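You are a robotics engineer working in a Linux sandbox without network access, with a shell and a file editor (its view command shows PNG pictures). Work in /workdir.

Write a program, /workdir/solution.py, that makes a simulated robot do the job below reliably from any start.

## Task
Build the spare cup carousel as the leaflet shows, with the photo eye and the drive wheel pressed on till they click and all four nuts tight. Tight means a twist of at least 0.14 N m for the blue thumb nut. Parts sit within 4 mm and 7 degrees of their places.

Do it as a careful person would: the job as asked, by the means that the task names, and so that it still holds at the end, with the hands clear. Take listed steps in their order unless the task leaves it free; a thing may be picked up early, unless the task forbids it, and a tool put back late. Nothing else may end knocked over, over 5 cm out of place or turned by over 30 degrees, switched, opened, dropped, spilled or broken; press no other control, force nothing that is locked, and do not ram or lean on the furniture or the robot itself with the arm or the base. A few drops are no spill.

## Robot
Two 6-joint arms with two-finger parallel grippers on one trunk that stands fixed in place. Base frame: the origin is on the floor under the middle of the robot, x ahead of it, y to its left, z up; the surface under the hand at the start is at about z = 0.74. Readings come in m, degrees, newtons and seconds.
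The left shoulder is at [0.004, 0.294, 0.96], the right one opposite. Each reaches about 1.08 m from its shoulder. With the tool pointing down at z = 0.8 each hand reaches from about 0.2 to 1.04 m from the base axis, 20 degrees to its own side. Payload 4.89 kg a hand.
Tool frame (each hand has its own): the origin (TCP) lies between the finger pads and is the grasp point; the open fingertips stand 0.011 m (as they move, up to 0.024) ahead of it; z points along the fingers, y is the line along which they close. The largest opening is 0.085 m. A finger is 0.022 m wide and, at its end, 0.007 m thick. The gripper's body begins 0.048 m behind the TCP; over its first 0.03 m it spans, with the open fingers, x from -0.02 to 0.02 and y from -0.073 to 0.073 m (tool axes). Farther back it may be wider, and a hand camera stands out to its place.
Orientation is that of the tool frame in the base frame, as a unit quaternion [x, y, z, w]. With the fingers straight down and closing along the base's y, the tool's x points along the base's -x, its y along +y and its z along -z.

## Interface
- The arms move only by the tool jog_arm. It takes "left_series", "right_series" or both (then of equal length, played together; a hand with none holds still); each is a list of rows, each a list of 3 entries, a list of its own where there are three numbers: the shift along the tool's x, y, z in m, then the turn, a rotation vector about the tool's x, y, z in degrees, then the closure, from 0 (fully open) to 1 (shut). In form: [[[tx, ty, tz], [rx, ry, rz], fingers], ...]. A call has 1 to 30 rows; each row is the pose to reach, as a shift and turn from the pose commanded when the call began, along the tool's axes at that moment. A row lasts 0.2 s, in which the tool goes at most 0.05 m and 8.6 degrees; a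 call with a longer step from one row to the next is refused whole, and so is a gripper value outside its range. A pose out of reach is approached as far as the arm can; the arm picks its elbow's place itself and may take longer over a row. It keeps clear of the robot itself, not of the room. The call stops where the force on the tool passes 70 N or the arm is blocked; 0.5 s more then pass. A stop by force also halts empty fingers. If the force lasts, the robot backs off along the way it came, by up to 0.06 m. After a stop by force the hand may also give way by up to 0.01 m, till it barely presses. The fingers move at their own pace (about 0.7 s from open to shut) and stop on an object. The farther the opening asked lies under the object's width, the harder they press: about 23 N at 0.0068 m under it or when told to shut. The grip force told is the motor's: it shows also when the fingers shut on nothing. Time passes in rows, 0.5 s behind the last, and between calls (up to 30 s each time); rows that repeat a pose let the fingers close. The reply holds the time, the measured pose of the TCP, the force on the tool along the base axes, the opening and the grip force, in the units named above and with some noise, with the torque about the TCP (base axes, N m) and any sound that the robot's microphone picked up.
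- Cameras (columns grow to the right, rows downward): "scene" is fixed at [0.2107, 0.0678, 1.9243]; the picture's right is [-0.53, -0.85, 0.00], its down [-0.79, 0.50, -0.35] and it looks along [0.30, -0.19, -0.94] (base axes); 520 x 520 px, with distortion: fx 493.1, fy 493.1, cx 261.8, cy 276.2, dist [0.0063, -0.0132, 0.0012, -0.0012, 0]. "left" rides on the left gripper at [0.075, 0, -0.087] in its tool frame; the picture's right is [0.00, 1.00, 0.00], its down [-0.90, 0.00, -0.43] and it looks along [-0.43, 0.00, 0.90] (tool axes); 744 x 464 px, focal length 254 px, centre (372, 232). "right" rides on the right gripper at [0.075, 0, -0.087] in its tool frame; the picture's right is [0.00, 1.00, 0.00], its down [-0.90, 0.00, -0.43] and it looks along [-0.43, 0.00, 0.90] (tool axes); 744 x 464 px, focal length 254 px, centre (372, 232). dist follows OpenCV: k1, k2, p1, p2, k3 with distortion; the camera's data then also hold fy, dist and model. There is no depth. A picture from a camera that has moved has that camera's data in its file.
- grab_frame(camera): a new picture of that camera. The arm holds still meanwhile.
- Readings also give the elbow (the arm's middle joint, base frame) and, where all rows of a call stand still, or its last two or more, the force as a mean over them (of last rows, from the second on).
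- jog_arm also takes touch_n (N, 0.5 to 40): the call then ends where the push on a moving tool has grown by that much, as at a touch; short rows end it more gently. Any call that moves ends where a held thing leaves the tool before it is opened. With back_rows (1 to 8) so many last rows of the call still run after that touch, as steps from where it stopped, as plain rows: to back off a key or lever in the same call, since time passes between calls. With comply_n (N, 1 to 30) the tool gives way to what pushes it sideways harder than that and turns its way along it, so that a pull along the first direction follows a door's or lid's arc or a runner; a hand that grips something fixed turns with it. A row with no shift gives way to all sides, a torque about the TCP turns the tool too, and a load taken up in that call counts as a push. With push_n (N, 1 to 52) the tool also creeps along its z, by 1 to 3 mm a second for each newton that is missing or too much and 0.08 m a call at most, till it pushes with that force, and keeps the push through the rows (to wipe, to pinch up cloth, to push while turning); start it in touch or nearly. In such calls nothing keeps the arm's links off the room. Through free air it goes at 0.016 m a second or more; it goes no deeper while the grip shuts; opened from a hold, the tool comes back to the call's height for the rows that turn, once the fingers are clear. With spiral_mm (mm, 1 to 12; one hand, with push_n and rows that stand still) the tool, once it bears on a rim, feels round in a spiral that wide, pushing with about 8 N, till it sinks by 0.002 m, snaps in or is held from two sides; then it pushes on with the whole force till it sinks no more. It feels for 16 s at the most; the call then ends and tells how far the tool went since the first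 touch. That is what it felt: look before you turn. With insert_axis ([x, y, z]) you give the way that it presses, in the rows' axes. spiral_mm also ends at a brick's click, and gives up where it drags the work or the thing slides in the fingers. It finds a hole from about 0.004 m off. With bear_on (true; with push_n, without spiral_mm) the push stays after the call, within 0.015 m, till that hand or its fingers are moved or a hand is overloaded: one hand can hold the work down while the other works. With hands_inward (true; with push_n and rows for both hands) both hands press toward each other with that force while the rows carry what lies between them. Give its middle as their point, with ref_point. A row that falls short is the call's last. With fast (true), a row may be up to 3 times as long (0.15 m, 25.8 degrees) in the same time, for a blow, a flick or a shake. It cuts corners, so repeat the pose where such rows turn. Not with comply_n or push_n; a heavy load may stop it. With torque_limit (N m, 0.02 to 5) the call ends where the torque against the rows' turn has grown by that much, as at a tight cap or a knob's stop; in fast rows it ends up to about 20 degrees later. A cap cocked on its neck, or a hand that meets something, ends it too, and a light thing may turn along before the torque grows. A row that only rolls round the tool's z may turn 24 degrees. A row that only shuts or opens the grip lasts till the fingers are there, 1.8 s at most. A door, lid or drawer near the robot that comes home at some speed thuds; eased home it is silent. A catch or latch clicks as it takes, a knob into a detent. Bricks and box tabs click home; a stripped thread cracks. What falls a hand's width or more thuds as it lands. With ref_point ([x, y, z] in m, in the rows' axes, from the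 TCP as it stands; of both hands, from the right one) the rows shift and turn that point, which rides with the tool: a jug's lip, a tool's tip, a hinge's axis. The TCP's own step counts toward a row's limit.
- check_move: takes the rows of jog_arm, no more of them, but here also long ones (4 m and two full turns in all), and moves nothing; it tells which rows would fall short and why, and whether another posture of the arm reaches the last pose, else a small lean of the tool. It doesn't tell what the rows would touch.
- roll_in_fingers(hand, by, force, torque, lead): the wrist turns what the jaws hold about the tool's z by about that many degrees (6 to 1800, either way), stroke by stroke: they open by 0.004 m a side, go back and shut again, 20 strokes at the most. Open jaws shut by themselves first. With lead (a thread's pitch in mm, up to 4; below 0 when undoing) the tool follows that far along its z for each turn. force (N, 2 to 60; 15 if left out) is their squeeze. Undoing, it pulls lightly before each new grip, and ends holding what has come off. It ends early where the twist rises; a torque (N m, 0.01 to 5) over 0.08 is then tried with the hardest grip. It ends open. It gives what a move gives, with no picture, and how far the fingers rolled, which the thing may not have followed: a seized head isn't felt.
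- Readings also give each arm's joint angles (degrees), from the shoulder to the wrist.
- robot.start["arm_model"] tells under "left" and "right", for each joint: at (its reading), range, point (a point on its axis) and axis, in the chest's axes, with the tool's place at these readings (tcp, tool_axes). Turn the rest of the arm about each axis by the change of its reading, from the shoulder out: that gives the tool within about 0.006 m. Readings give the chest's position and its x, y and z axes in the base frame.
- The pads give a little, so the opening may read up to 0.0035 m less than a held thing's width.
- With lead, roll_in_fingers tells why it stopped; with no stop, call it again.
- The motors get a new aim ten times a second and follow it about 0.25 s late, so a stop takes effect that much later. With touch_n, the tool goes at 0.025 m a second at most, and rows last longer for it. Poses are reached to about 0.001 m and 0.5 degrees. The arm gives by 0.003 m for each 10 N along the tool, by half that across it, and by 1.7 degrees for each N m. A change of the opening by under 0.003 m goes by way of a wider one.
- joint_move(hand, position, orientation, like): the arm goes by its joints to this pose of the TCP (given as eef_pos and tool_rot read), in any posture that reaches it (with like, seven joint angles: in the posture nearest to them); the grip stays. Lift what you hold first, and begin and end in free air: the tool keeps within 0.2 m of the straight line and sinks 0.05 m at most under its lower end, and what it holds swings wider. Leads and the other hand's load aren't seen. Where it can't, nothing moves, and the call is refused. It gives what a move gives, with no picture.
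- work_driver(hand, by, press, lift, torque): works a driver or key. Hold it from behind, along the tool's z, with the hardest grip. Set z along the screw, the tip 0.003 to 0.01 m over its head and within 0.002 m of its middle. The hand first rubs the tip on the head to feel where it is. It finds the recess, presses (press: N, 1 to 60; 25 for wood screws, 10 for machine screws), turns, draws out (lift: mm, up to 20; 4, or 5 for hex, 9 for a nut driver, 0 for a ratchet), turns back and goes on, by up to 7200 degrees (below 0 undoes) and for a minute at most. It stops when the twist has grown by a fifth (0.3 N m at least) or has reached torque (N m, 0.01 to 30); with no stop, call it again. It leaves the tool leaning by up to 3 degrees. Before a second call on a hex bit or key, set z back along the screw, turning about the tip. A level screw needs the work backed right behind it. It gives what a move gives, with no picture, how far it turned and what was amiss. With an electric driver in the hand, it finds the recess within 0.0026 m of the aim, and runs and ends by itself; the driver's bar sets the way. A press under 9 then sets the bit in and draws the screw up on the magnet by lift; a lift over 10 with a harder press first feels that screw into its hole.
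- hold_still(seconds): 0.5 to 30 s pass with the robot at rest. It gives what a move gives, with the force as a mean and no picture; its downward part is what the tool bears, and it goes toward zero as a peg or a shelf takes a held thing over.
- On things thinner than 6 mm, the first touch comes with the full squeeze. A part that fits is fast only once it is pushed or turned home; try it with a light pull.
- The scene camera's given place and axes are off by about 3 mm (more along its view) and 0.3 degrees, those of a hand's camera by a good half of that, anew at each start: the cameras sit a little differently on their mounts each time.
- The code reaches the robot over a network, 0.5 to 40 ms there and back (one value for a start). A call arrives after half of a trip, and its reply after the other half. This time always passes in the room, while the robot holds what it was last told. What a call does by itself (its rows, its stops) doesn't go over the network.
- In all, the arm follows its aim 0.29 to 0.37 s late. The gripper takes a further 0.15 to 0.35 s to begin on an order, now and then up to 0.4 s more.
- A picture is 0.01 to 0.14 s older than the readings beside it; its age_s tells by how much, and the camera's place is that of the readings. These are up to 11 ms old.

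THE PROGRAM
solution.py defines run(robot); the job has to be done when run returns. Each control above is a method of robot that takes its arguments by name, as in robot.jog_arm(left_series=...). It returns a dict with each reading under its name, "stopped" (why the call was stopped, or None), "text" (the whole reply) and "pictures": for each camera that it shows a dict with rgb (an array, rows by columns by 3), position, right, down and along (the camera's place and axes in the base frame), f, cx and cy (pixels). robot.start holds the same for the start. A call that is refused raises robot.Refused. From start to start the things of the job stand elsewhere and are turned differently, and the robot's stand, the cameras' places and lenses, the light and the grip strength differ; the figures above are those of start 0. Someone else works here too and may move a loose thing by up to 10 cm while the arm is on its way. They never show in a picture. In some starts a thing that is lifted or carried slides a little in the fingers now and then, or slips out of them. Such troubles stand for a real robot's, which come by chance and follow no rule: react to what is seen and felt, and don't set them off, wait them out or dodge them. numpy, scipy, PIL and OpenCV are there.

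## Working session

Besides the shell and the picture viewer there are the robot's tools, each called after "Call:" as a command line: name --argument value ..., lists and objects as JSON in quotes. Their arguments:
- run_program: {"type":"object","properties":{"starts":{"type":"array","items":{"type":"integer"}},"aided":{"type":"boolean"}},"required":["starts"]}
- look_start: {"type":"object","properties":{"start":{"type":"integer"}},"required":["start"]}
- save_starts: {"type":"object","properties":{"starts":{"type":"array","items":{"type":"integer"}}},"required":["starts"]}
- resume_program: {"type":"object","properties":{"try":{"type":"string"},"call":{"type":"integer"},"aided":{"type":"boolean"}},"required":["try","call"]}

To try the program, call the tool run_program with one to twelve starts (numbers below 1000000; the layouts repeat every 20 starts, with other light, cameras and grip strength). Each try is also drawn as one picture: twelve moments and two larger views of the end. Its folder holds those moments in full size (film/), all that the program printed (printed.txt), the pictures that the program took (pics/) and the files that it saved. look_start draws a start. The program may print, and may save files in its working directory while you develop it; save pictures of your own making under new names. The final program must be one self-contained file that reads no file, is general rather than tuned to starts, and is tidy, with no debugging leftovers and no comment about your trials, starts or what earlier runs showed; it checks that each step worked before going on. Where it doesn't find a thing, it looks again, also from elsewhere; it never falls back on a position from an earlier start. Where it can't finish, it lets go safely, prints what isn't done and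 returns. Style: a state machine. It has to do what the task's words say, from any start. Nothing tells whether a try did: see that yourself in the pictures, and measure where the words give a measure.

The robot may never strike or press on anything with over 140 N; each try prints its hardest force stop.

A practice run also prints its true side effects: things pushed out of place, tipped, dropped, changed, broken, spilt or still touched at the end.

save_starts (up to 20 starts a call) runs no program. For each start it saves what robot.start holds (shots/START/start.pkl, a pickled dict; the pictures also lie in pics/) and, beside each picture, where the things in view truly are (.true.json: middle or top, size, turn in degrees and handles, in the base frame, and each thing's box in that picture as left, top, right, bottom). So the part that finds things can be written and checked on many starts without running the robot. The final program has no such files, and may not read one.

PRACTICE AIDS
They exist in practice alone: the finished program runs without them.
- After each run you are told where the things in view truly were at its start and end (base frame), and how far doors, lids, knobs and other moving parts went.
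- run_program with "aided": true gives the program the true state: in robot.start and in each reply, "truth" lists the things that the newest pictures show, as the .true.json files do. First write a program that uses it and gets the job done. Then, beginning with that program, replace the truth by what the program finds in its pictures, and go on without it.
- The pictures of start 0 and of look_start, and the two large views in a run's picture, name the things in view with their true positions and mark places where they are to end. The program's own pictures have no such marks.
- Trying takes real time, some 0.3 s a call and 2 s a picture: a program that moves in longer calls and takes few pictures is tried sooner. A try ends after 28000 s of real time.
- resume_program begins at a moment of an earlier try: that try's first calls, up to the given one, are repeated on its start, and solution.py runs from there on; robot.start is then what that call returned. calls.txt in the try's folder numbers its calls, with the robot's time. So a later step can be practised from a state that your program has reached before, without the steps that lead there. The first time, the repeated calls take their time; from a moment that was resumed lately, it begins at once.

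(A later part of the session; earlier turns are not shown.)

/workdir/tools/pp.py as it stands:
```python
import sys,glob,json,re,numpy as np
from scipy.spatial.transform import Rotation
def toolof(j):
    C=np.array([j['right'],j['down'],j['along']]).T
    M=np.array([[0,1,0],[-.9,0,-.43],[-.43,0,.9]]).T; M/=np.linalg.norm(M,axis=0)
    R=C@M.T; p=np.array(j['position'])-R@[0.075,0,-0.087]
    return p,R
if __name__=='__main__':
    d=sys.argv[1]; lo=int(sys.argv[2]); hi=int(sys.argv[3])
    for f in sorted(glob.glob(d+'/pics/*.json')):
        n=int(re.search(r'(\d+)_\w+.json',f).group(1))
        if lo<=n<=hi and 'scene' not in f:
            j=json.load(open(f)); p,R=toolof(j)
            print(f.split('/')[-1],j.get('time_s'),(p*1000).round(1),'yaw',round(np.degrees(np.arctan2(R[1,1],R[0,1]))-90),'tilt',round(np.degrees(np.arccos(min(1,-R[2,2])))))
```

Call:
run_program --starts '[186,192,195,202]'

```text
start 186: the program ran to its end; ended at 1386 s after 399 calls; force stops 0; side effects: none; picture: runs/029_start186/film.png
truly, at the start (base frame, m): yellow ball roller middle [0.474, -0.195, 0.76], turned -55.0 degrees; yellow ball roller middle [0.552, -0.186, 0.76], turned -94.0 degrees; yellow ball roller middle [0.691, -0.523, 0.76], turned -70.0 degrees; yellow ball roller middle [0.479, -0.482, 0.76], turned -142.0 degrees; yellow ball roller middle [0.568, -0.494, 0.76], turned 81.0 degrees; yellow ball roller middle [0.623, -0.546, 0.76], turned -179.0 degrees; ball bearing middle [0.463, -0.257, 0.747], turned -74.0 degrees; green gear motor middle [0.614, -0.232, 0.757], turned -92.0 degrees; carousel deck middle [0.547, 0.324, 0.758], turned 80.0 degrees; hub ring middle [0.709, -0.286, 0.746], turned 91.0 degrees; curved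 drum pane middle [0.695, -0.382, 0.825], turned 0.0 degrees; curved drum pane middle [0.695, -0.418, 0.825], turned 0.0 degrees; curved drum pane middle [0.695, -0.454, 0.825], turned 0.0 degrees; red photo eye middle [0.456, 0.121, 0.747], turned -110.0 degrees; orange drive wheel middle [0.801, -0.054, 0.747], turned -3.0 degrees; blue thumb nut middle [0.44, -0.401, 0.747], turned 137.0 degrees
truly, at the end (base frame, m): yellow ball roller middle [0.71, -0.026, 0.772], turned -36.0 degrees; yellow ball roller middle [0.48, -0.025, 0.772], turned 110.0 degrees; yellow ball roller middle [0.537, -0.125, 0.772], turned -134.0 degrees; green gear motor middle [0.595, -0.092, 0.769], turned -90.0 degrees; carousel deck middle [0.595, -0.027, 0.796], turned -90.0 degrees; hub ring middle [0.595, -0.027, 0.801], turned 90.0 degrees; curved drum pane middle [0.653, 0.077, 0.875], turned 150.0 degrees; curved drum pane middle [0.714, -0.026, 0.875], turned 91.0 degrees; curved drum pane middle [0.654, -0.131, 0.875], turned 30.0 degrees; red photo eye middle [0.595, -0.026, 0.801], turned -125.0 degrees; orange drive wheel middle [0.595, -0.079, 0.783], turned 72.0 degrees; blue thumb nut middle [0.562, -0.06, 0.814], turned 159.0 degrees; blue thumb nut middle [0.627, -0.06, 0.814], turned -79.0 degrees; blue thumb nut middle [0.562, 0.005, 0.814], turned 81.0 degrees; blue thumb nut middle [0.627, 0.006, 0.814], turned 170.0 degrees; box of seals middle [0.48, -0.85, 0.754], turned 6.0 degrees
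The carousel is built.

start 192: the program ran to its end; ended at 1552 s after 440 calls; force stops 0; side effects: none; picture: runs/029_start192/film.png
truly, at the start (base frame, m): yellow ball roller middle [0.591, -0.287, 0.76], turned 162.0 degrees; yellow ball roller middle [0.575, -0.471, 0.76], turned 104.0 degrees; yellow ball roller middle [0.812, -0.535, 0.76], turned 107.0 degrees; yellow ball roller middle [0.599, -0.332, 0.76], turned 90.0 degrees; yellow ball roller middle [0.663, -0.473, 0.76], turned -41.0 degrees; yellow ball roller middle [0.657, -0.267, 0.76], turned -159.0 degrees; ball bearing middle [0.537, -0.217, 0.747], turned -178.0 degrees; green gear motor middle [0.653, -0.188, 0.757], turned -69.0 degrees; carousel deck middle [0.783, 0.418, 0.758], turned 96.0 degrees; hub ring middle [0.814, -0.225, 0.746], turned -106.0 degrees; curved drum pane middle [0.795, -0.332, 0.825], turned 0.0 degrees; curved drum pane middle [0.795, -0.368, 0.825], turned 0.0 degrees; curved drum pane middle [0.795, -0.404, 0.825], turned 0.0 degrees; red photo eye middle [0.584, -0.127, 0.747], turned 98.0 degrees; orange drive wheel middle [0.886, -0.008, 0.747], turned -106.0 degrees; blue thumb nut middle [0.553, -0.384, 0.747], turned 132.0 degrees
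truly, at the end (base frame, m): yellow ball roller middle [0.58, 0.024, 0.772], turned 148.0 degrees; yellow ball roller middle [0.752, -0.076, 0.772], turned 137.0 degrees; yellow ball roller middle [0.638, -0.075, 0.772], turned -11.0 degrees; carousel deck middle [0.694, 0.023, 0.796], turned -90.0 degrees; hub ring middle [0.694, 0.023, 0.801], turned -91.0 degrees; curved drum pane middle [0.754, 0.126, 0.875], turned 150.0 degrees; curved drum pane middle [0.752, -0.082, 0.875], turned 29.0 degrees; curved drum pane middle [0.814, 0.024, 0.875], turned 90.0 degrees; red photo eye middle [0.695, 0.024, 0.801], turned 84.0 degrees; blue thumb nut middle [0.661, -0.009, 0.814], turned 154.0 degrees; blue thumb nut middle [0.727, -0.01, 0.814], turned -42.0 degrees; blue thumb nut middle [0.727, 0.055, 0.814], turned 151.0 degrees; blue thumb nut middle [0.662, 0.056, 0.814], turned -106.0 degrees; box of seals middle [0.58, -0.8, 0.754], turned 6.0 degrees
Mishap: the fingers didn't close on the ball roller
The carousel is built.

start 195: the program ran to its end; ended at 1632 s after 492 calls; force stops 0; side effects: none; picture: runs/029_start195/film.png
truly, at the start (base frame, m): yellow ball roller middle [0.598, -0.475, 0.76], turned 129.0 degrees; yellow ball roller middle [0.512, -0.523, 0.76], turned 96.0 degrees; yellow ball roller middle [0.395, -0.065, 0.76], turned -86.0 degrees; yellow ball roller middle [0.558, -0.526, 0.76], turned -157.0 degrees; yellow ball roller middle [0.787, -0.464, 0.76], turned -110.0 degrees; yellow ball roller middle [0.428, -0.387, 0.76], turned -51.0 degrees; ball bearing middle [0.391, -0.248, 0.747], turned -141.0 degrees; green gear motor middle [0.41, -0.148, 0.757], turned -94.0 degrees; carousel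 deck middle [0.525, 0.402, 0.758], turned 135.0 degrees; hub ring middle [0.627, -0.177, 0.746], turned 7.0 degrees; curved drum pane middle [0.645, -0.332, 0.825], turned 0.0 degrees; curved drum pane middle [0.645, -0.368, 0.825], turned 0.0 degrees; curved drum pane middle [0.645, -0.404, 0.825], turned 0.0 degrees; red photo eye middle [0.416, -0.336, 0.747], turned -91.0 degrees; orange drive wheel middle [0.487, -0.213, 0.747], turned 10.0 degrees; blue thumb nut middle [0.738, -0.194, 0.747], turned -149.0 degrees
truly, at the end (base frame, m): yellow ball roller middle [0.602, -0.075, 0.772], turned 114.0 degrees; yellow ball roller middle [0.488, -0.076, 0.772], turned -79.0 degrees; carousel deck middle [0.544, 0.023, 0.796], turned -90.0 degrees; hub ring middle [0.544, 0.022, 0.801], turned 1.0 degrees; curved drum pane middle [0.604, 0.126, 0.875], turned 150.0 degrees; curved drum pane middle [0.664, 0.024, 0.875], turned 90.0 degrees; curved drum pane middle [0.605, -0.08, 0.875], turned 30.0 degrees; red photo eye middle [0.545, 0.024, 0.801], turned -46.0 degrees; blue thumb nut middle [0.512, -0.01, 0.814], turned -123.0 degrees; blue thumb nut middle [0.577, -0.01, 0.814], turned 42.0 degrees; blue thumb nut middle [0.512, 0.055, 0.814], turned 78.0 degrees; blue thumb nut middle [0.577, 0.055, 0.814], turned -65.0 degrees; box of seals middle [0.43, -0.8, 0.754], turned 6.0 degrees; box of grease middle [0.555, -0.795, 0.755], turned 3.0 degrees
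Mishap: the drum pane doesn't go in
The carousel is built.

start 202: the program ran to its end; ended at 1738 s after 524 calls; force stops 0; side effects: none; picture: runs/029_start202/film.png
truly, at the start (base frame, m): yellow ball roller middle [0.607, -0.248, 0.76], turned -177.0 degrees; yellow ball roller middle [0.653, -0.241, 0.76], turned 167.0 degrees; yellow ball roller middle [0.643, -0.397, 0.76], turned 10.0 degrees; yellow ball roller middle [0.533, -0.101, 0.76], turned 21.0 degrees; yellow ball roller middle [0.562, -0.284, 0.76], turned -57.0 degrees; yellow ball roller middle [0.64, -0.115, 0.76], turned -163.0 degrees; ball bearing middle [0.578, -0.172, 0.747], turned 30.0 degrees; green gear motor middle [0.629, -0.064, 0.757], turned -177.0 degrees; carousel deck middle [0.722, 0.505, 0.758], turned -88.0 degrees; hub ring middle [0.802, -0.128, 0.746], turned 116.0 degrees; curved drum pane middle [0.795, -0.232, 0.825], turned 0.0 degrees; curved drum pane middle [0.795, -0.268, 0.825], turned 0.0 degrees; curved drum pane middle [0.795, -0.304, 0.825], turned 0.0 degrees; red photo eye middle [0.512, 0.294, 0.747], turned 59.0 degrees; orange drive wheel middle [0.656, -0.182, 0.747], turned -103.0 degrees; blue thumb nut middle [0.79, -0.377, 0.747], turned -80.0 degrees
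truly, at the end (base frame, m): yellow ball roller middle [0.58, 0.124, 0.772], turned 155.0 degrees; yellow ball roller middle [0.752, 0.025, 0.772], turned 55.0 degrees; yellow ball roller middle [0.638, 0.025, 0.772], turned -42.0 degrees; green gear motor middle [0.696, 0.058, 0.769], turned -90.0 degrees; carousel deck middle [0.694, 0.123, 0.796], turned -90.0 degrees; hub ring middle [0.694, 0.122, 0.801], turned 90.0 degrees; curved drum pane middle [0.753, 0.227, 0.875], turned 150.0 degrees; curved drum pane middle [0.814, 0.122, 0.875], turned 90.0 degrees; curved drum pane middle [0.754, 0.019, 0.875], turned 30.0 degrees; red photo eye middle [0.695, 0.124, 0.801], turned 45.0 degrees; blue thumb nut middle [0.662, 0.09, 0.814], turned -111.0 degrees; blue thumb nut middle [0.727, 0.09, 0.814], turned 110.0 degrees; blue thumb nut middle [0.727, 0.155, 0.814], turned 77.0 degrees; blue thumb nut middle [0.662, 0.155, 0.814], turned -51.0 degrees; box of seals middle [0.58, -0.7, 0.754], turned 6.0 degrees; box of test strips middle [0.58, -0.795, 0.752], turned -2.0 degrees
Mishap: the ball roller slipped out of the fingers
The carousel is built.
```

```bash
cd /workdir; cmp solution.py /tmp/final_v3.py && echo same; python3 - <<'E'
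import cv2,numpy as np
ims=[cv2.imread(f'runs/029_start{n}/film.png')[600:] for n in (186,192,195,202)]
for im,n in zip(ims,(186,192,195,202)): cv2.putText(im,str(n),(5,30),0,1,(0,255,255),2)
cv2.imwrite('view/a.png',np.vstack(ims))
E
```

```text
same
```

View /workdir/view/a.png

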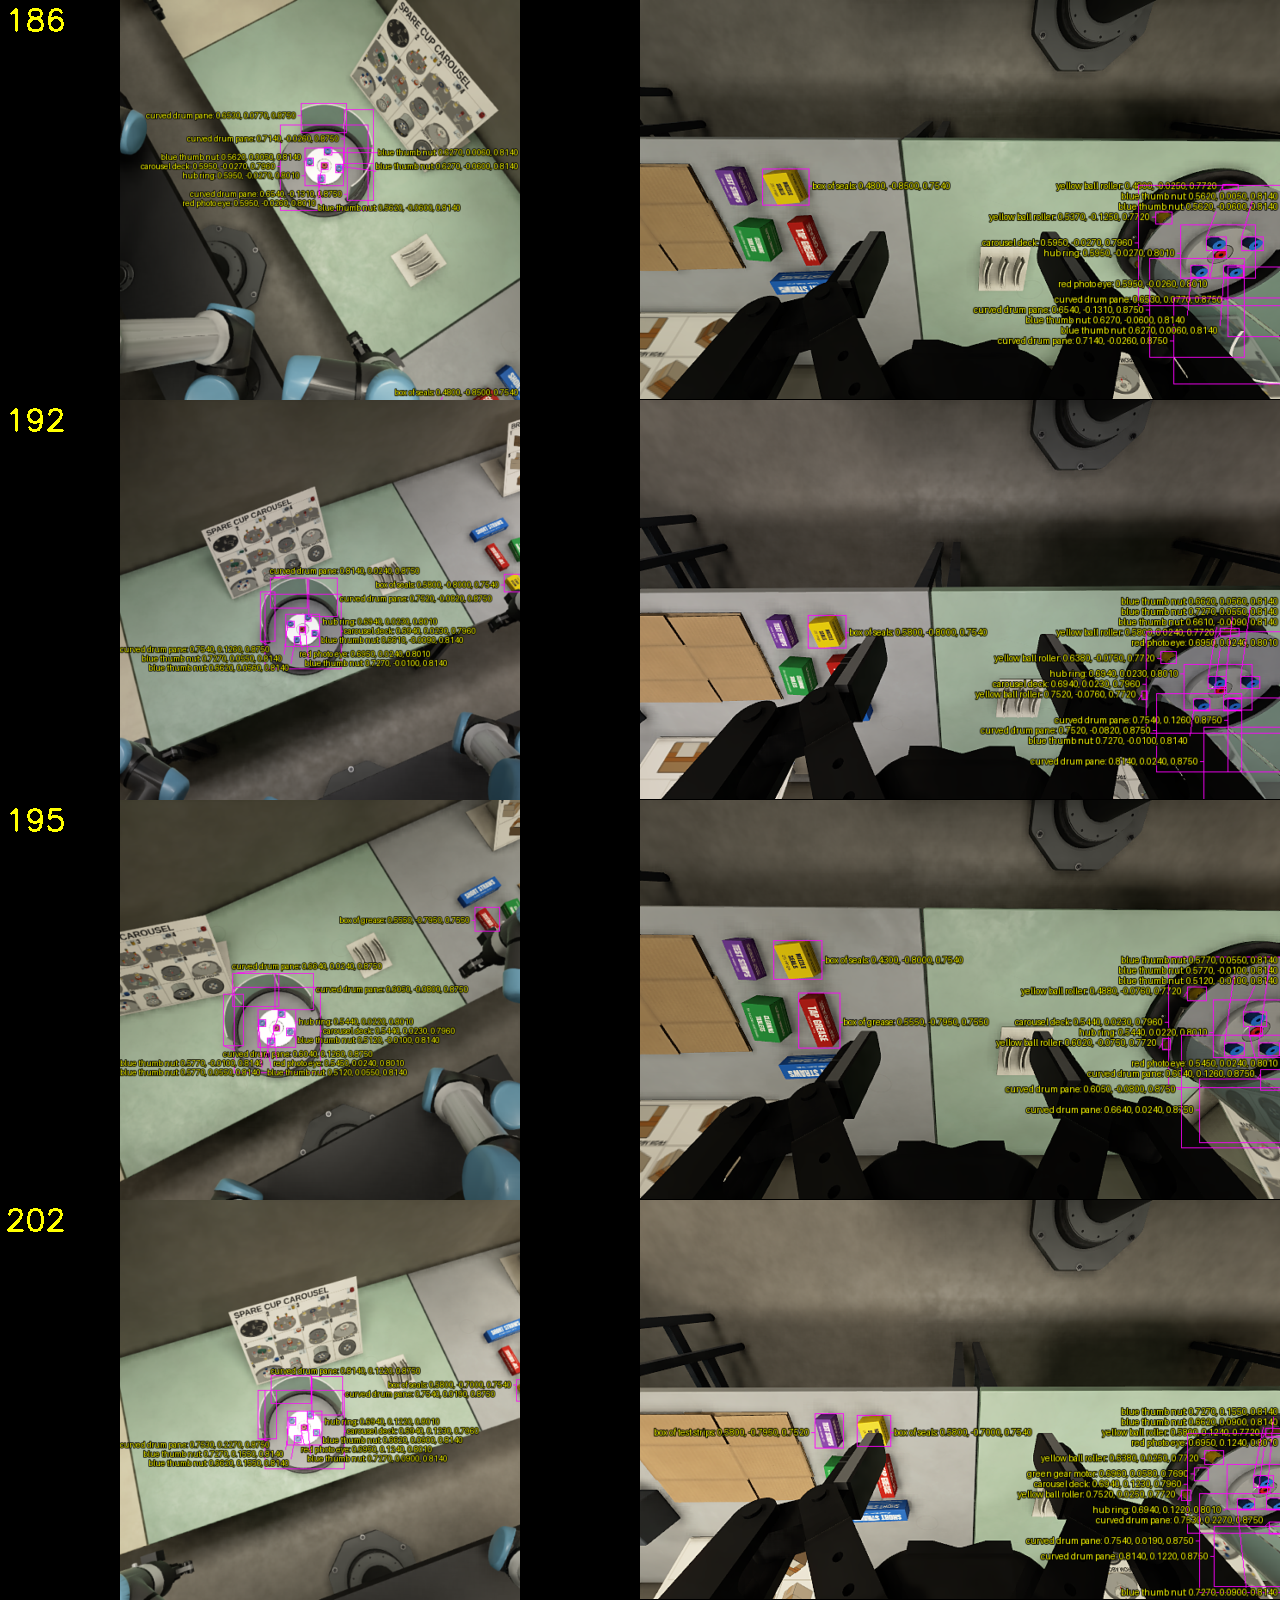

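Call:
run_program --starts '[197,200,205,211,214,218]'

```text
start 197: the program ran to its end; ended at 1401 s after 402 calls; force stops 0; side effects: none; picture: runs/030_start197/film.png
truly, at the start (base frame, m): yellow ball roller middle [0.429, -0.326, 0.76], turned -91.0 degrees; yellow ball roller middle [0.589, -0.556, 0.76], turned 180.0 degrees; yellow ball roller middle [0.427, -0.461, 0.76], turned 12.0 degrees; yellow ball roller middle [0.363, -0.132, 0.76], turned -148.0 degrees; yellow ball roller middle [0.43, -0.536, 0.76], turned -173.0 degrees; yellow ball roller middle [0.521, -0.424, 0.76], turned 122.0 degrees; ball bearing middle [0.697, -0.132, 0.747], turned -134.0 degrees; green gear motor middle [0.409, -0.223, 0.757], turned -91.0 degrees; carousel deck middle [0.598, 0.307, 0.758], turned -99.0 degrees; hub ring middle [0.561, -0.266, 0.746], turned -179.0 degrees; curved drum pane middle [0.645, -0.382, 0.825], turned 0.0 degrees; curved drum pane middle [0.645, -0.418, 0.825], turned 0.0 degrees; curved drum pane middle [0.645, -0.454, 0.825], turned 0.0 degrees; red photo eye middle [0.489, -0.353, 0.747], turned 4.0 degrees; orange drive wheel middle [0.421, -0.146, 0.747], turned -63.0 degrees; blue thumb nut middle [0.728, -0.519, 0.747], turned 84.0 degrees
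truly, at the end (base frame, m): yellow ball roller middle [0.602, -0.125, 0.772], turned -136.0 degrees; yellow ball roller middle [0.488, 0.074, 0.772], turned 85.0 degrees; yellow ball roller middle [0.66, -0.026, 0.772], turned -148.0 degrees; yellow ball roller middle [0.487, -0.125, 0.772], turned -113.0 degrees; yellow ball roller middle [0.43, -0.026, 0.772], turned -164.0 degrees; ball bearing middle [0.545, -0.026, 0.785], turned -68.0 degrees; carousel deck middle [0.544, -0.027, 0.796], turned -90.0 degrees; hub ring middle [0.545, -0.027, 0.801], turned 90.0 degrees; curved drum pane middle [0.604, 0.076, 0.875], turned 150.0 degrees; curved drum pane middle [0.664, -0.028, 0.875], turned 90.0 degrees; curved drum pane middle [0.604, -0.13, 0.875], turned 30.0 degrees; red photo eye middle [0.545, -0.026, 0.801], turned 18.0 degrees; orange drive wheel middle [0.545, -0.079, 0.783], turned -18.0 degrees; blue thumb nut middle [0.577, -0.06, 0.814], turned 99.0 degrees; blue thumb nut middle [0.512, -0.06, 0.814], turned -54.0 degrees; blue thumb nut middle [0.512, 0.005, 0.814], turned 51.0 degrees
Mishap: the thumb nut slipped out of the fingers
The carousel is built.

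start 200: the program ran to its end; ended at 1439 s after 391 calls; force stops 0; side effects: none; picture: runs/030_start200/film.png
truly, at the start (base frame, m): yellow ball roller middle [0.771, -0.519, 0.76], turned -32.0 degrees; yellow ball roller middle [0.543, -0.446, 0.76], turned -40.0 degrees; yellow ball roller middle [0.592, -0.407, 0.76], turned -104.0 degrees; yellow ball roller middle [0.486, -0.311, 0.76], turned 32.0 degrees; yellow ball roller middle [0.493, -0.459, 0.76], turned 49.0 degrees; yellow ball roller middle [0.601, -0.233, 0.76], turned -49.0 degrees; ball bearing middle [0.528, -0.23, 0.747], turned 123.0 degrees; green gear motor middle [0.473, -0.07, 0.757], turned 100.0 degrees; carousel deck middle [0.645, 0.361, 0.758], turned 133.0 degrees; hub ring middle [0.774, -0.208, 0.746], turned 85.0 degrees; curved drum pane middle [0.745, -0.382, 0.825], turned 0.0 degrees; curved drum pane middle [0.745, -0.418, 0.825], turned 0.0 degrees; curved drum pane middle [0.745, -0.454, 0.825], turned 0.0 degrees; red photo eye middle [0.558, -0.343, 0.747], turned 66.0 degrees; orange drive wheel middle [0.67, -0.319, 0.747], turned -106.0 degrees; blue thumb nut middle [0.665, -0.551, 0.747], turned 147.0 degrees
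truly, at the end (base frame, m): yellow ball roller middle [0.53, -0.026, 0.772], turned -10.0 degrees; yellow ball roller middle [0.587, -0.126, 0.772], turned 94.0 degrees; carousel deck middle [0.644, -0.027, 0.796], turned -89.0 degrees; hub ring middle [0.645, -0.028, 0.801], turned 90.0 degrees; curved drum pane middle [0.703, 0.076, 0.875], turned 151.0 degrees; curved drum pane middle [0.763, -0.026, 0.875], turned 91.0 degrees; curved drum pane middle [0.705, -0.13, 0.875], turned 30.0 degrees; red photo eye middle [0.645, -0.026, 0.801], turned 95.0 degrees; blue thumb nut middle [0.677, -0.059, 0.814], turned 171.0 degrees; blue thumb nut middle [0.612, -0.06, 0.814], turned 146.0 degrees; blue thumb nut middle [0.677, 0.006, 0.814], turned 60.0 degrees; blue thumb nut middle [0.612, 0.005, 0.814], turned 21.0 degrees
The carousel is built.

start 205: the program ran to its end; ended at 1485 s after 428 calls; force stops 0; side effects: none; picture: runs/030_start205/film.png
truly, at the start (base frame, m): yellow ball roller middle [0.573, -0.261, 0.76], turned -8.0 degrees; yellow ball roller middle [0.577, -0.211, 0.76], turned 72.0 degrees; yellow ball roller middle [0.605, -0.33, 0.76], turned 7.0 degrees; yellow ball roller middle [0.556, -0.037, 0.76], turned -170.0 degrees; yellow ball roller middle [0.509, -0.301, 0.76], turned 40.0 degrees; yellow ball roller middle [0.524, -0.389, 0.76], turned 111.0 degrees; ball bearing middle [0.492, 0.044, 0.747], turned -24.0 degrees; green gear motor middle [0.582, -0.122, 0.757], turned -118.0 degrees; carousel deck middle [0.656, 0.522, 0.758], turned 106.0 degrees; hub ring middle [0.702, -0.135, 0.746], turned -166.0 degrees; curved drum pane middle [0.745, -0.232, 0.825], turned 0.0 degrees;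 curved drum pane middle [0.745, -0.268, 0.825], turned 0.0 degrees; curved drum pane middle [0.745, -0.304, 0.825], turned 0.0 degrees; red photo eye middle [0.463, 0.165, 0.747], turned 153.0 degrees; orange drive wheel middle [0.624, -0.384, 0.747], turned -164.0 degrees; blue thumb nut middle [0.885, -0.374, 0.747], turned -170.0 degrees
truly, at the end (base frame, m): yellow ball roller middle [0.588, 0.025, 0.772], turned 51.0 degrees; yellow ball roller middle [0.53, 0.124, 0.772], turned 84.0 degrees; yellow ball roller middle [0.702, 0.024, 0.772], turned 155.0 degrees; green gear motor middle [0.645, 0.058, 0.769], turned -90.0 degrees; carousel deck middle [0.645, 0.123, 0.796], turned -89.0 degrees; hub ring middle [0.645, 0.123, 0.801], turned -89.0 degrees; curved drum pane middle [0.703, 0.227, 0.875], turned 151.0 degrees; curved drum pane middle [0.705, 0.019, 0.875], turned 30.0 degrees; curved drum pane middle [0.764, 0.123, 0.875], turned 90.0 degrees; red photo eye middle [0.645, 0.124, 0.801], turned -164.0 degrees; blue thumb nut middle [0.677, 0.09, 0.814], turned -157.0 degrees; blue thumb nut middle [0.612, 0.09, 0.814], turned 127.0 degrees; blue thumb nut middle [0.677, 0.155, 0.814], turned -12.0 degrees; blue thumb nut middle [0.612, 0.155, 0.814], turned 164.0 degrees; box of seals middle [0.53, -0.7, 0.754], turned 6.0 degrees; box of test strips middle [0.53, -0.795, 0.752], turned -2.0 degrees
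The carousel is built.

start 211: the program ran to its end; ended at 1450 s after 395 calls; force stops 0; side effects: none; picture: runs/030_start211/film.png
truly, at the start (base frame, m): yellow ball roller middle [0.415, -0.054, 0.76], turned -26.0 degrees; yellow ball roller middle [0.497, -0.224, 0.76], turned 56.0 degrees; yellow ball roller middle [0.421, 0.028, 0.76], turned -40.0 degrees; yellow ball roller middle [0.42, -0.261, 0.76], turned -155.0 degrees; yellow ball roller middle [0.404, -0.142, 0.76], turned 30.0 degrees; yellow ball roller middle [0.676, -0.352, 0.76], turned 170.0 degrees; ball bearing middle [0.521, -0.054, 0.747], turned -36.0 degrees; green gear motor middle [0.493, -0.145, 0.757], turned 3.0 degrees; carousel deck middle [0.554, 0.574, 0.758], turned 128.0 degrees; hub ring middle [0.667, -0.049, 0.746], turned -123.0 degrees; curved drum pane middle [0.645, -0.182, 0.825], turned 0.0 degrees; curved drum pane middle [0.645, -0.218, 0.825], turned 0.0 degrees; curved drum pane middle [0.645, -0.254, 0.825], turned 0.0 degrees; red photo eye middle [0.396, 0.071, 0.747], turned -84.0 degrees; orange drive wheel middle [0.588, -0.329, 0.747], turned -33.0 degrees; blue thumb nut middle [0.483, -0.312, 0.747], turned 14.0 degrees
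truly, at the end (base frame, m): yellow ball roller middle [0.488, 0.074, 0.772], turned -125.0 degrees; yellow ball roller middle [0.603, 0.074, 0.772], turned -131.0 degrees; green gear motor middle [0.545, 0.108, 0.769], turned -90.0 degrees; carousel deck middle [0.544, 0.173, 0.796], turned -91.0 degrees; hub ring middle [0.544, 0.173, 0.801], turned -91.0 degrees; curved drum pane middle [0.605, 0.275, 0.875], turned 149.0 degrees; curved drum pane middle [0.664, 0.171, 0.875], turned 89.0 degrees; curved drum pane middle [0.601, 0.068, 0.875], turned 29.0 degrees; red photo eye middle [0.545, 0.174, 0.801], turned -69.0 degrees; blue thumb nut middle [0.576, 0.14, 0.814], turned 13.0 degrees; blue thumb nut middle [0.511, 0.141, 0.814], turned -62.0 degrees; blue thumb nut middle [0.512, 0.206, 0.814], turned 120.0 degrees; blue thumb nut middle [0.577, 0.205, 0.814], turned -54.0 degrees; box of seals middle [0.43, -0.65, 0.754], turned 6.0 degrees; box of grease middle [0.555, -0.645, 0.755], turned 3.0 degrees; box of test strips middle [0.43, -0.745, 0.752], turned -2.0 degrees
The carousel is built.

start 214: the program ran to its end; ended at 1503 s after 413 calls; force stops 0; side effects: none; picture: runs/030_start214/film.png
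truly, at the start (base frame, m): yellow ball roller middle [0.672, -0.492, 0.76], turned 52.0 degrees; yellow ball roller middle [0.601, -0.361, 0.76], turned 52.0 degrees; yellow ball roller middle [0.531, -0.444, 0.76], turned 1.0 degrees; yellow ball roller middle [0.608, -0.314, 0.76], turned -74.0 degrees; yellow ball roller middle [0.604, -0.463, 0.76], turned 132.0 degrees; yellow ball roller middle [0.913, -0.345, 0.76], turned 155.0 degrees; ball bearing middle [0.555, -0.115, 0.747], turned -87.0 degrees; green gear motor middle [0.683, -0.377, 0.757], turned 85.0 degrees; carousel deck middle [0.693, 0.399, 0.758], turned 77.0 degrees; hub ring middle [0.794, -0.203, 0.746], turned 30.0 degrees; curved drum pane middle [0.795, -0.332, 0.825], turned 0.0 degrees; curved drum pane middle [0.795, -0.368, 0.825], turned 0.0 degrees; curved drum pane middle [0.795, -0.404, 0.825], turned 0.0 degrees; red photo eye middle [0.553, -0.352, 0.747], turned 124.0 degrees; orange drive wheel middle [0.587, -0.251, 0.747], turned 174.0 degrees; blue thumb nut middle [0.723, -0.473, 0.747], turned -35.0 degrees
truly, at the end (base frame, m): yellow ball roller middle [0.638, -0.076, 0.772], turned 82.0 degrees; yellow ball roller middle [0.58, 0.024, 0.772], turned 176.0 degrees; yellow ball roller middle [0.752, -0.076, 0.772], turned 34.0 degrees; carousel deck middle [0.695, 0.023, 0.796], turned -90.0 degrees; hub ring middle [0.695, 0.022, 0.801], turned 90.0 degrees; curved drum pane middle [0.754, 0.126, 0.875], turned 150.0 degrees; curved drum pane middle [0.754, -0.081, 0.875], turned 30.0 degrees; curved drum pane middle [0.815, 0.022, 0.875], turned 90.0 degrees; red photo eye middle [0.695, 0.024, 0.801], turned 169.0 degrees; blue thumb nut middle [0.727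, -0.01, 0.814], turned -58.0 degrees; blue thumb nut middle [0.662, -0.01, 0.814], turned 142.0 degrees; blue thumb nut middle [0.727, 0.055, 0.814], turned -177.0 degrees; blue thumb nut middle [0.662, 0.055, 0.814], turned 53.0 degrees; box of seals middle [0.58, -0.8, 0.754], turned 6.0 degrees
The carousel is built.

start 218: the program ran to its end; ended at 1623 s after 494 calls; force stops 0; side effects: none; picture: runs/030_start218/film.png
truly, at the start (base frame, m): yellow ball roller middle [0.6, -0.328, 0.76], turned -150.0 degrees; yellow ball roller middle [0.611, 0.035, 0.76], turned 149.0 degrees; yellow ball roller middle [0.6, -0.041, 0.76], turned 78.0 degrees; yellow ball roller middle [0.587, -0.145, 0.76], turned 26.0 degrees; yellow ball roller middle [0.669, -0.353, 0.76], turned -7.0 degrees; yellow ball roller middle [0.585, -0.204, 0.76], turned -112.0 degrees; ball bearing middle [0.664, -0.04, 0.747], turned 133.0 degrees; green gear motor middle [0.654, -0.211, 0.757], turned 30.0 degrees; carousel deck middle [0.742, 0.557, 0.758], turned 95.0 degrees; hub ring middle [0.803, -0.044, 0.746], turned 161.0 degrees; curved drum pane middle [0.795, -0.182, 0.825], turned 0.0 degrees; curved drum pane middle [0.795, -0.218, 0.825], turned 0.0 degrees; curved drum pane middle [0.795, -0.254, 0.825], turned 0.0 degrees; red photo eye middle [0.566, 0.016, 0.747], turned 111.0 degrees; orange drive wheel middle [0.912, -0.225, 0.747], turned 146.0 degrees; blue thumb nut middle [0.514, -0.105, 0.747], turned -162.0 degrees
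truly, at the end (base frame, m): yellow ball roller middle [0.637, 0.074, 0.772], turned -120.0 degrees; yellow ball roller middle [0.753, 0.273, 0.772], turned 106.0 degrees; yellow ball roller middle [0.638, 0.274, 0.772], turned 100.0 degrees; yellow ball roller middle [0.752, 0.074, 0.772], turned 23.0 degrees; green gear motor middle [0.695, 0.108, 0.769], turned -90.0 degrees; carousel deck middle [0.694, 0.173, 0.796], turned -90.0 degrees; hub ring middle [0.694, 0.173, 0.801], turned 180.0 degrees; curved drum pane middle [0.754, 0.276, 0.875], turned 149.0 degrees; curved drum pane middle [0.813, 0.173, 0.875], turned 90.0 degrees; curved drum pane middle [0.753, 0.069, 0.875], turned 30.0 degrees; red photo eye middle [0.695, 0.174, 0.801], turned 111.0 degrees; blue thumb nut middle [0.661, 0.141, 0.814], turned -162.0 degrees; blue thumb nut middle [0.726, 0.14, 0.814], turned 116.0 degrees; blue thumb nut middle [0.661, 0.206, 0.814], turned 140.0 degrees; blue thumb nut middle [0.727, 0.205, 0.814], turned 140.0 degrees; box of seals middle [0.58, -0.65, 0.754], turned 6.0 degrees
Mishap: the drum pane doesn't go in
Mishap: the drum pane is no longer where it was
Mishap: the left arm has no clear way
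The carousel is built.
```

```bash
cd /workdir; cmp solution.py /tmp/final_v3.py && echo same; python3 - <<'E'
import cv2,numpy as np,glob
ims=[]
for n in (197,200,205,211,214,218):
    f=sorted(glob.glob(f'runs/030_start{n}/pics/*_[lr]*.png'))[-1]; im=cv2.imread(f); cv2.putText(im,f'{n} {f.split("/")[-1][:3]}',(5,30),0,1,(0,255,255),2); ims.append(im)
cv2.imwrite('view/a.png',np.vstack([np.hstack(ims[i:i+2]) for i in (0,2,4)]))
ims=[cv2.imread(f'runs/030_start{n}/film.png')[600:,120:520] for n in (197,200,205,211,214,218)]
cv2.imwrite('view/b.png',np.vstack([np.hstack(ims[i:i+3]) for i in (0,3)]))
base={186:(595,-26),192:(695,24),195:(545,24),202:(695,124),197:(545,-26),200:(645,-26),205:(645,124),211:(545,174),214:(695,24),218:(695,174)}
P={186:[(653,77),(714,-26),(654,-131)],192:[(754,126),(814,24),(752,-82)],195:[(604,126),(664,24),(605,-80)],202:[(753,227),(814,122),(754,19)],197:[(604,76),(664,-28),(604,-130)],200:[(703,76),(763,-26),(705,-130)],205:[(703,227),(764,123),(705,19)],211:[(605,275),(664,171),(601,68)],214:[(754,126),(815,22),(754,-81)],218:[(754,276),(813,173),(753,69)]}
for n in P:
    print(n,[round(float(np.linalg.norm(np.array(p)-base[n]-119.5*np.array([np.cos(a),np.sin(a)]))),1) for p,a in zip(P[n],np.radians([60,0,-60]))])
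E
for d in runs/029_start* runs/030_start*; do echo $d $(grep -c roll_in $d/calls.txt); done; python3 tools/pp.py runs/030_start218 400 700 | cut -c1-80 | tail -32
```

```text
same
186 [1.8, 0.5, 1.7]
192 [1.7, 0.5, 3.7]
195 [1.7, 0.5, 0.6]
202 [1.8, 2.1, 1.7]
197 [1.7, 2.1, 0.9]
200 [2.3, 1.5, 0.6]
205 [1.8, 1.1, 1.5]
211 [2.5, 3.0, 4.5]
214 [1.7, 2.1, 1.7]
218 [1.7, 1.8, 2.3]
runs/029_start186 12
runs/029_start192 12
runs/029_start195 12
runs/029_start202 12
runs/030_start197 12
runs/030_start200 12
runs/030_start205 12
runs/030_start211 12
runs/030_start214 12
runs/030_start218 12
405_right.json None [754.9  63.7 971.8] yaw 30 tilt 1
410_right.json None [756.3  64.4 971.3] yaw 30 tilt 1
415_right.json None [756.5  64.7 971.6] yaw 30 tilt 1
420_right.json None [756.1  64.7 971.6] yaw 30 tilt 1
425_right.json None [756.3  63.2 971.3] yaw 30 tilt 1
436_left.json None [787.7 -63.1 942.7] yaw -148 tilt 1
439_left.json None [788.3 -63.2 969.7] yaw -254 tilt 0
445_left.json None [ 780.1  -56.1 1000.5] yaw 56 tilt 10
451_left.json None [766.1 -50.5 999.2] yaw 56 tilt 10
455_left.json None [781.4 -57.6 949.6] yaw -147 tilt 0
462_left.json None [756.6 284.1 969.5] yaw -30 tilt 0
470_left.json None [ 759.2  282.6 1002. ] yaw -31 tilt 1
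474_right.json None [ 792.3 -225.3  949.8] yaw 0 tilt 0
482_right.json None [757.2  62.2 971.2] yaw 29 tilt 1
498_right.json None [604.  167.6 875.7] yaw 2 tilt 1
502_left.json None [755.4  61.8 999.2] yaw 29 tilt 1
508_left.json None [821.5 169.  972.5] yaw 89 tilt 0
517_left.json None [821.2 167.8 997.9] yaw 87 tilt 0
526_left.json None [602.6 169.1 877.8] yaw 3 tilt 0
530_right.json None [ 794.  -261.1  948.3] yaw 0 tilt 0
538_right.json None [761.7  63.5 973. ] yaw 32 tilt 0
546_right.json None [757.3  61.4 998.3] yaw 29 tilt 0
```

View /workdir/view/a.png

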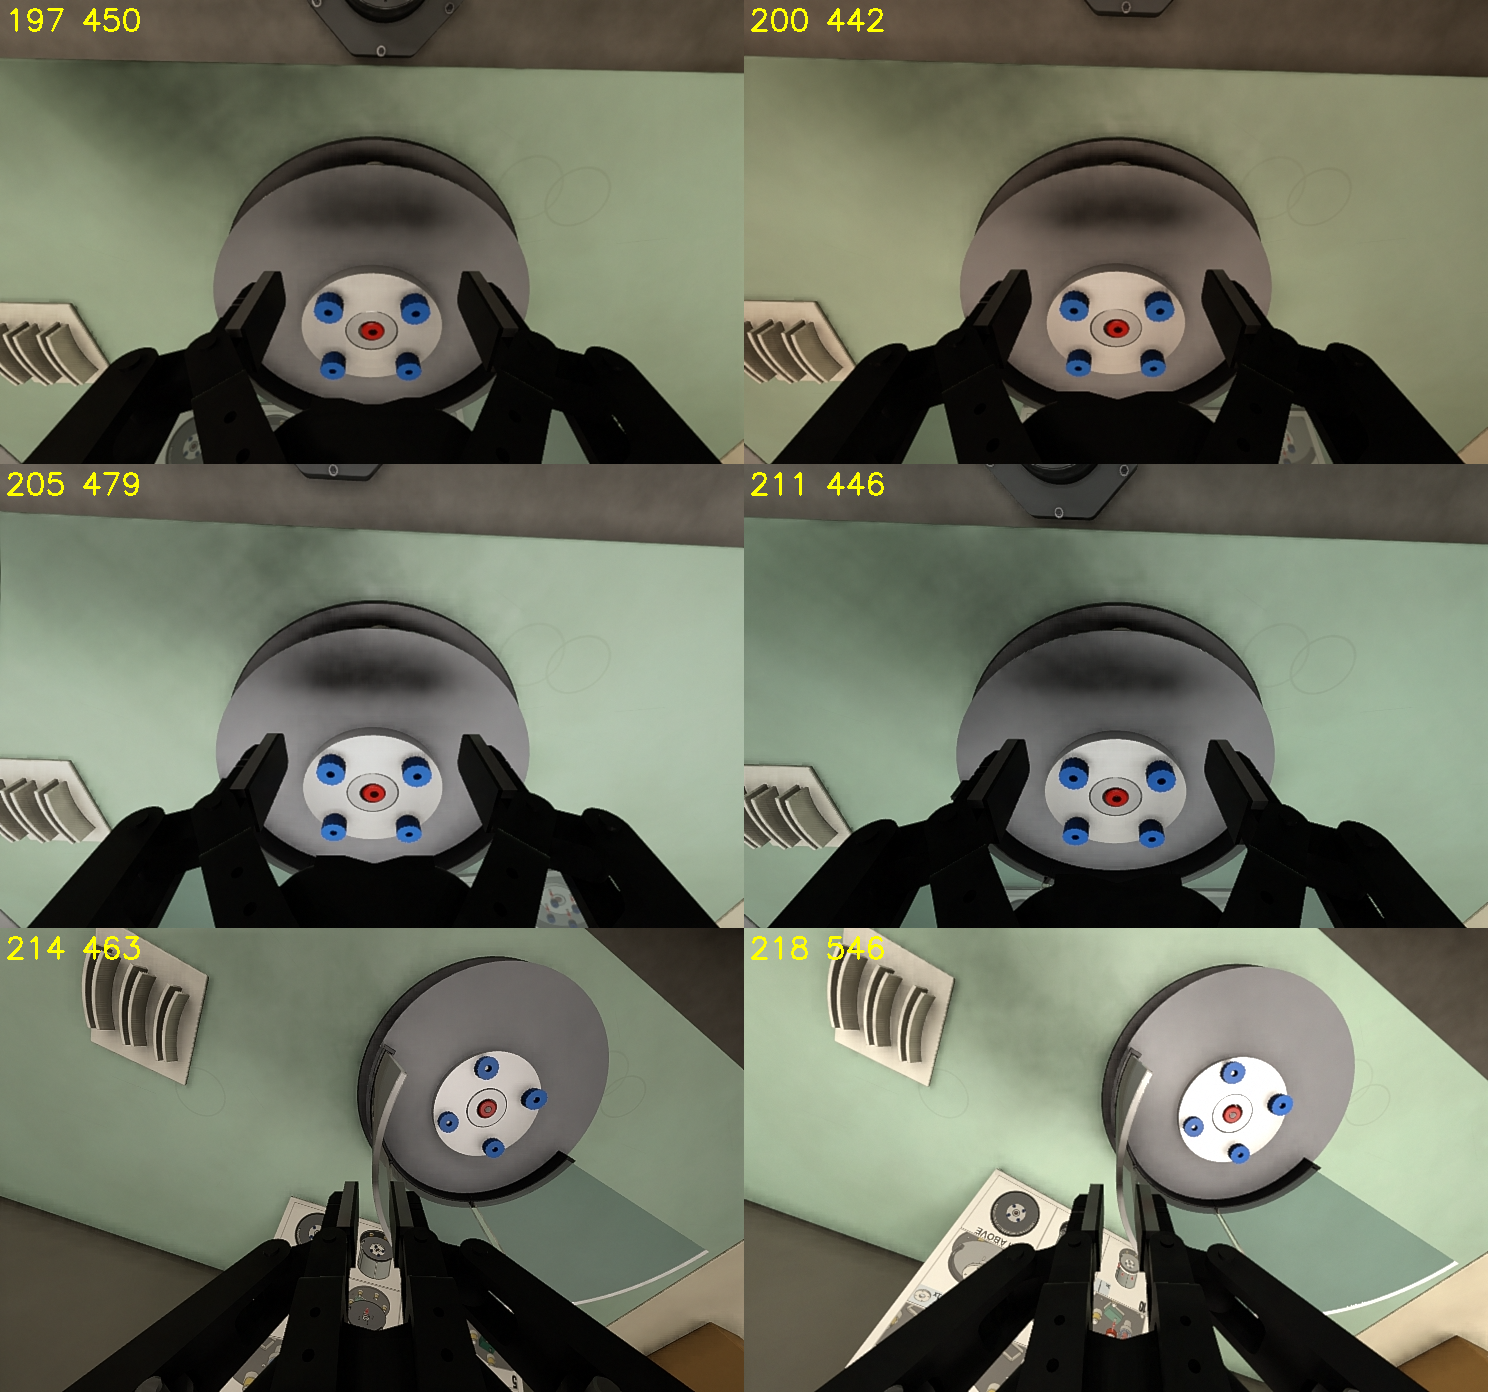

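View /workdir/view/b.png

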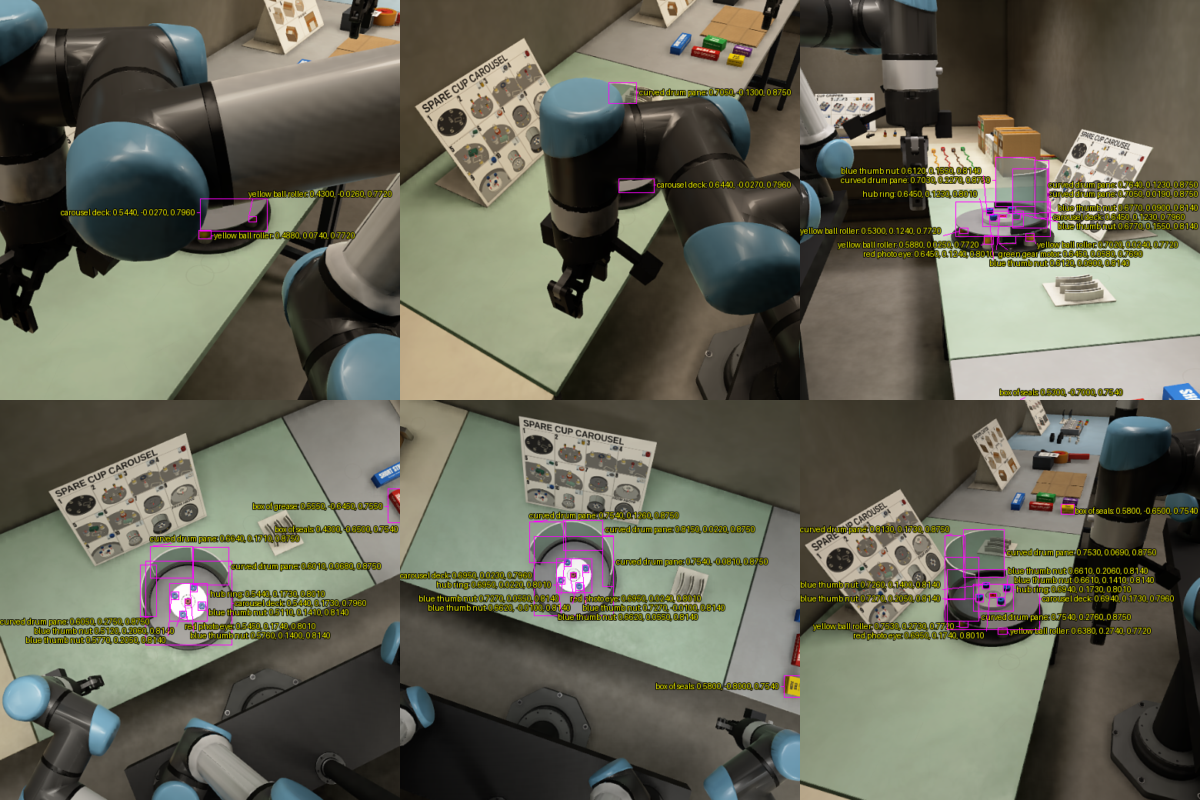

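```bash
cd /workdir && cmp solution.py /tmp/final_v3.py && echo "same as tested build"; python3 -c "import ast;ast.parse(open('solution.py').read());print('parses')"; wc -l solution.py; grep -nE "open\(|pickle|np\.load|imread|imwrite|\"truth\"|'truth'" solution.py | head
```

```text
same as tested build
parses
2323 solution.py
```

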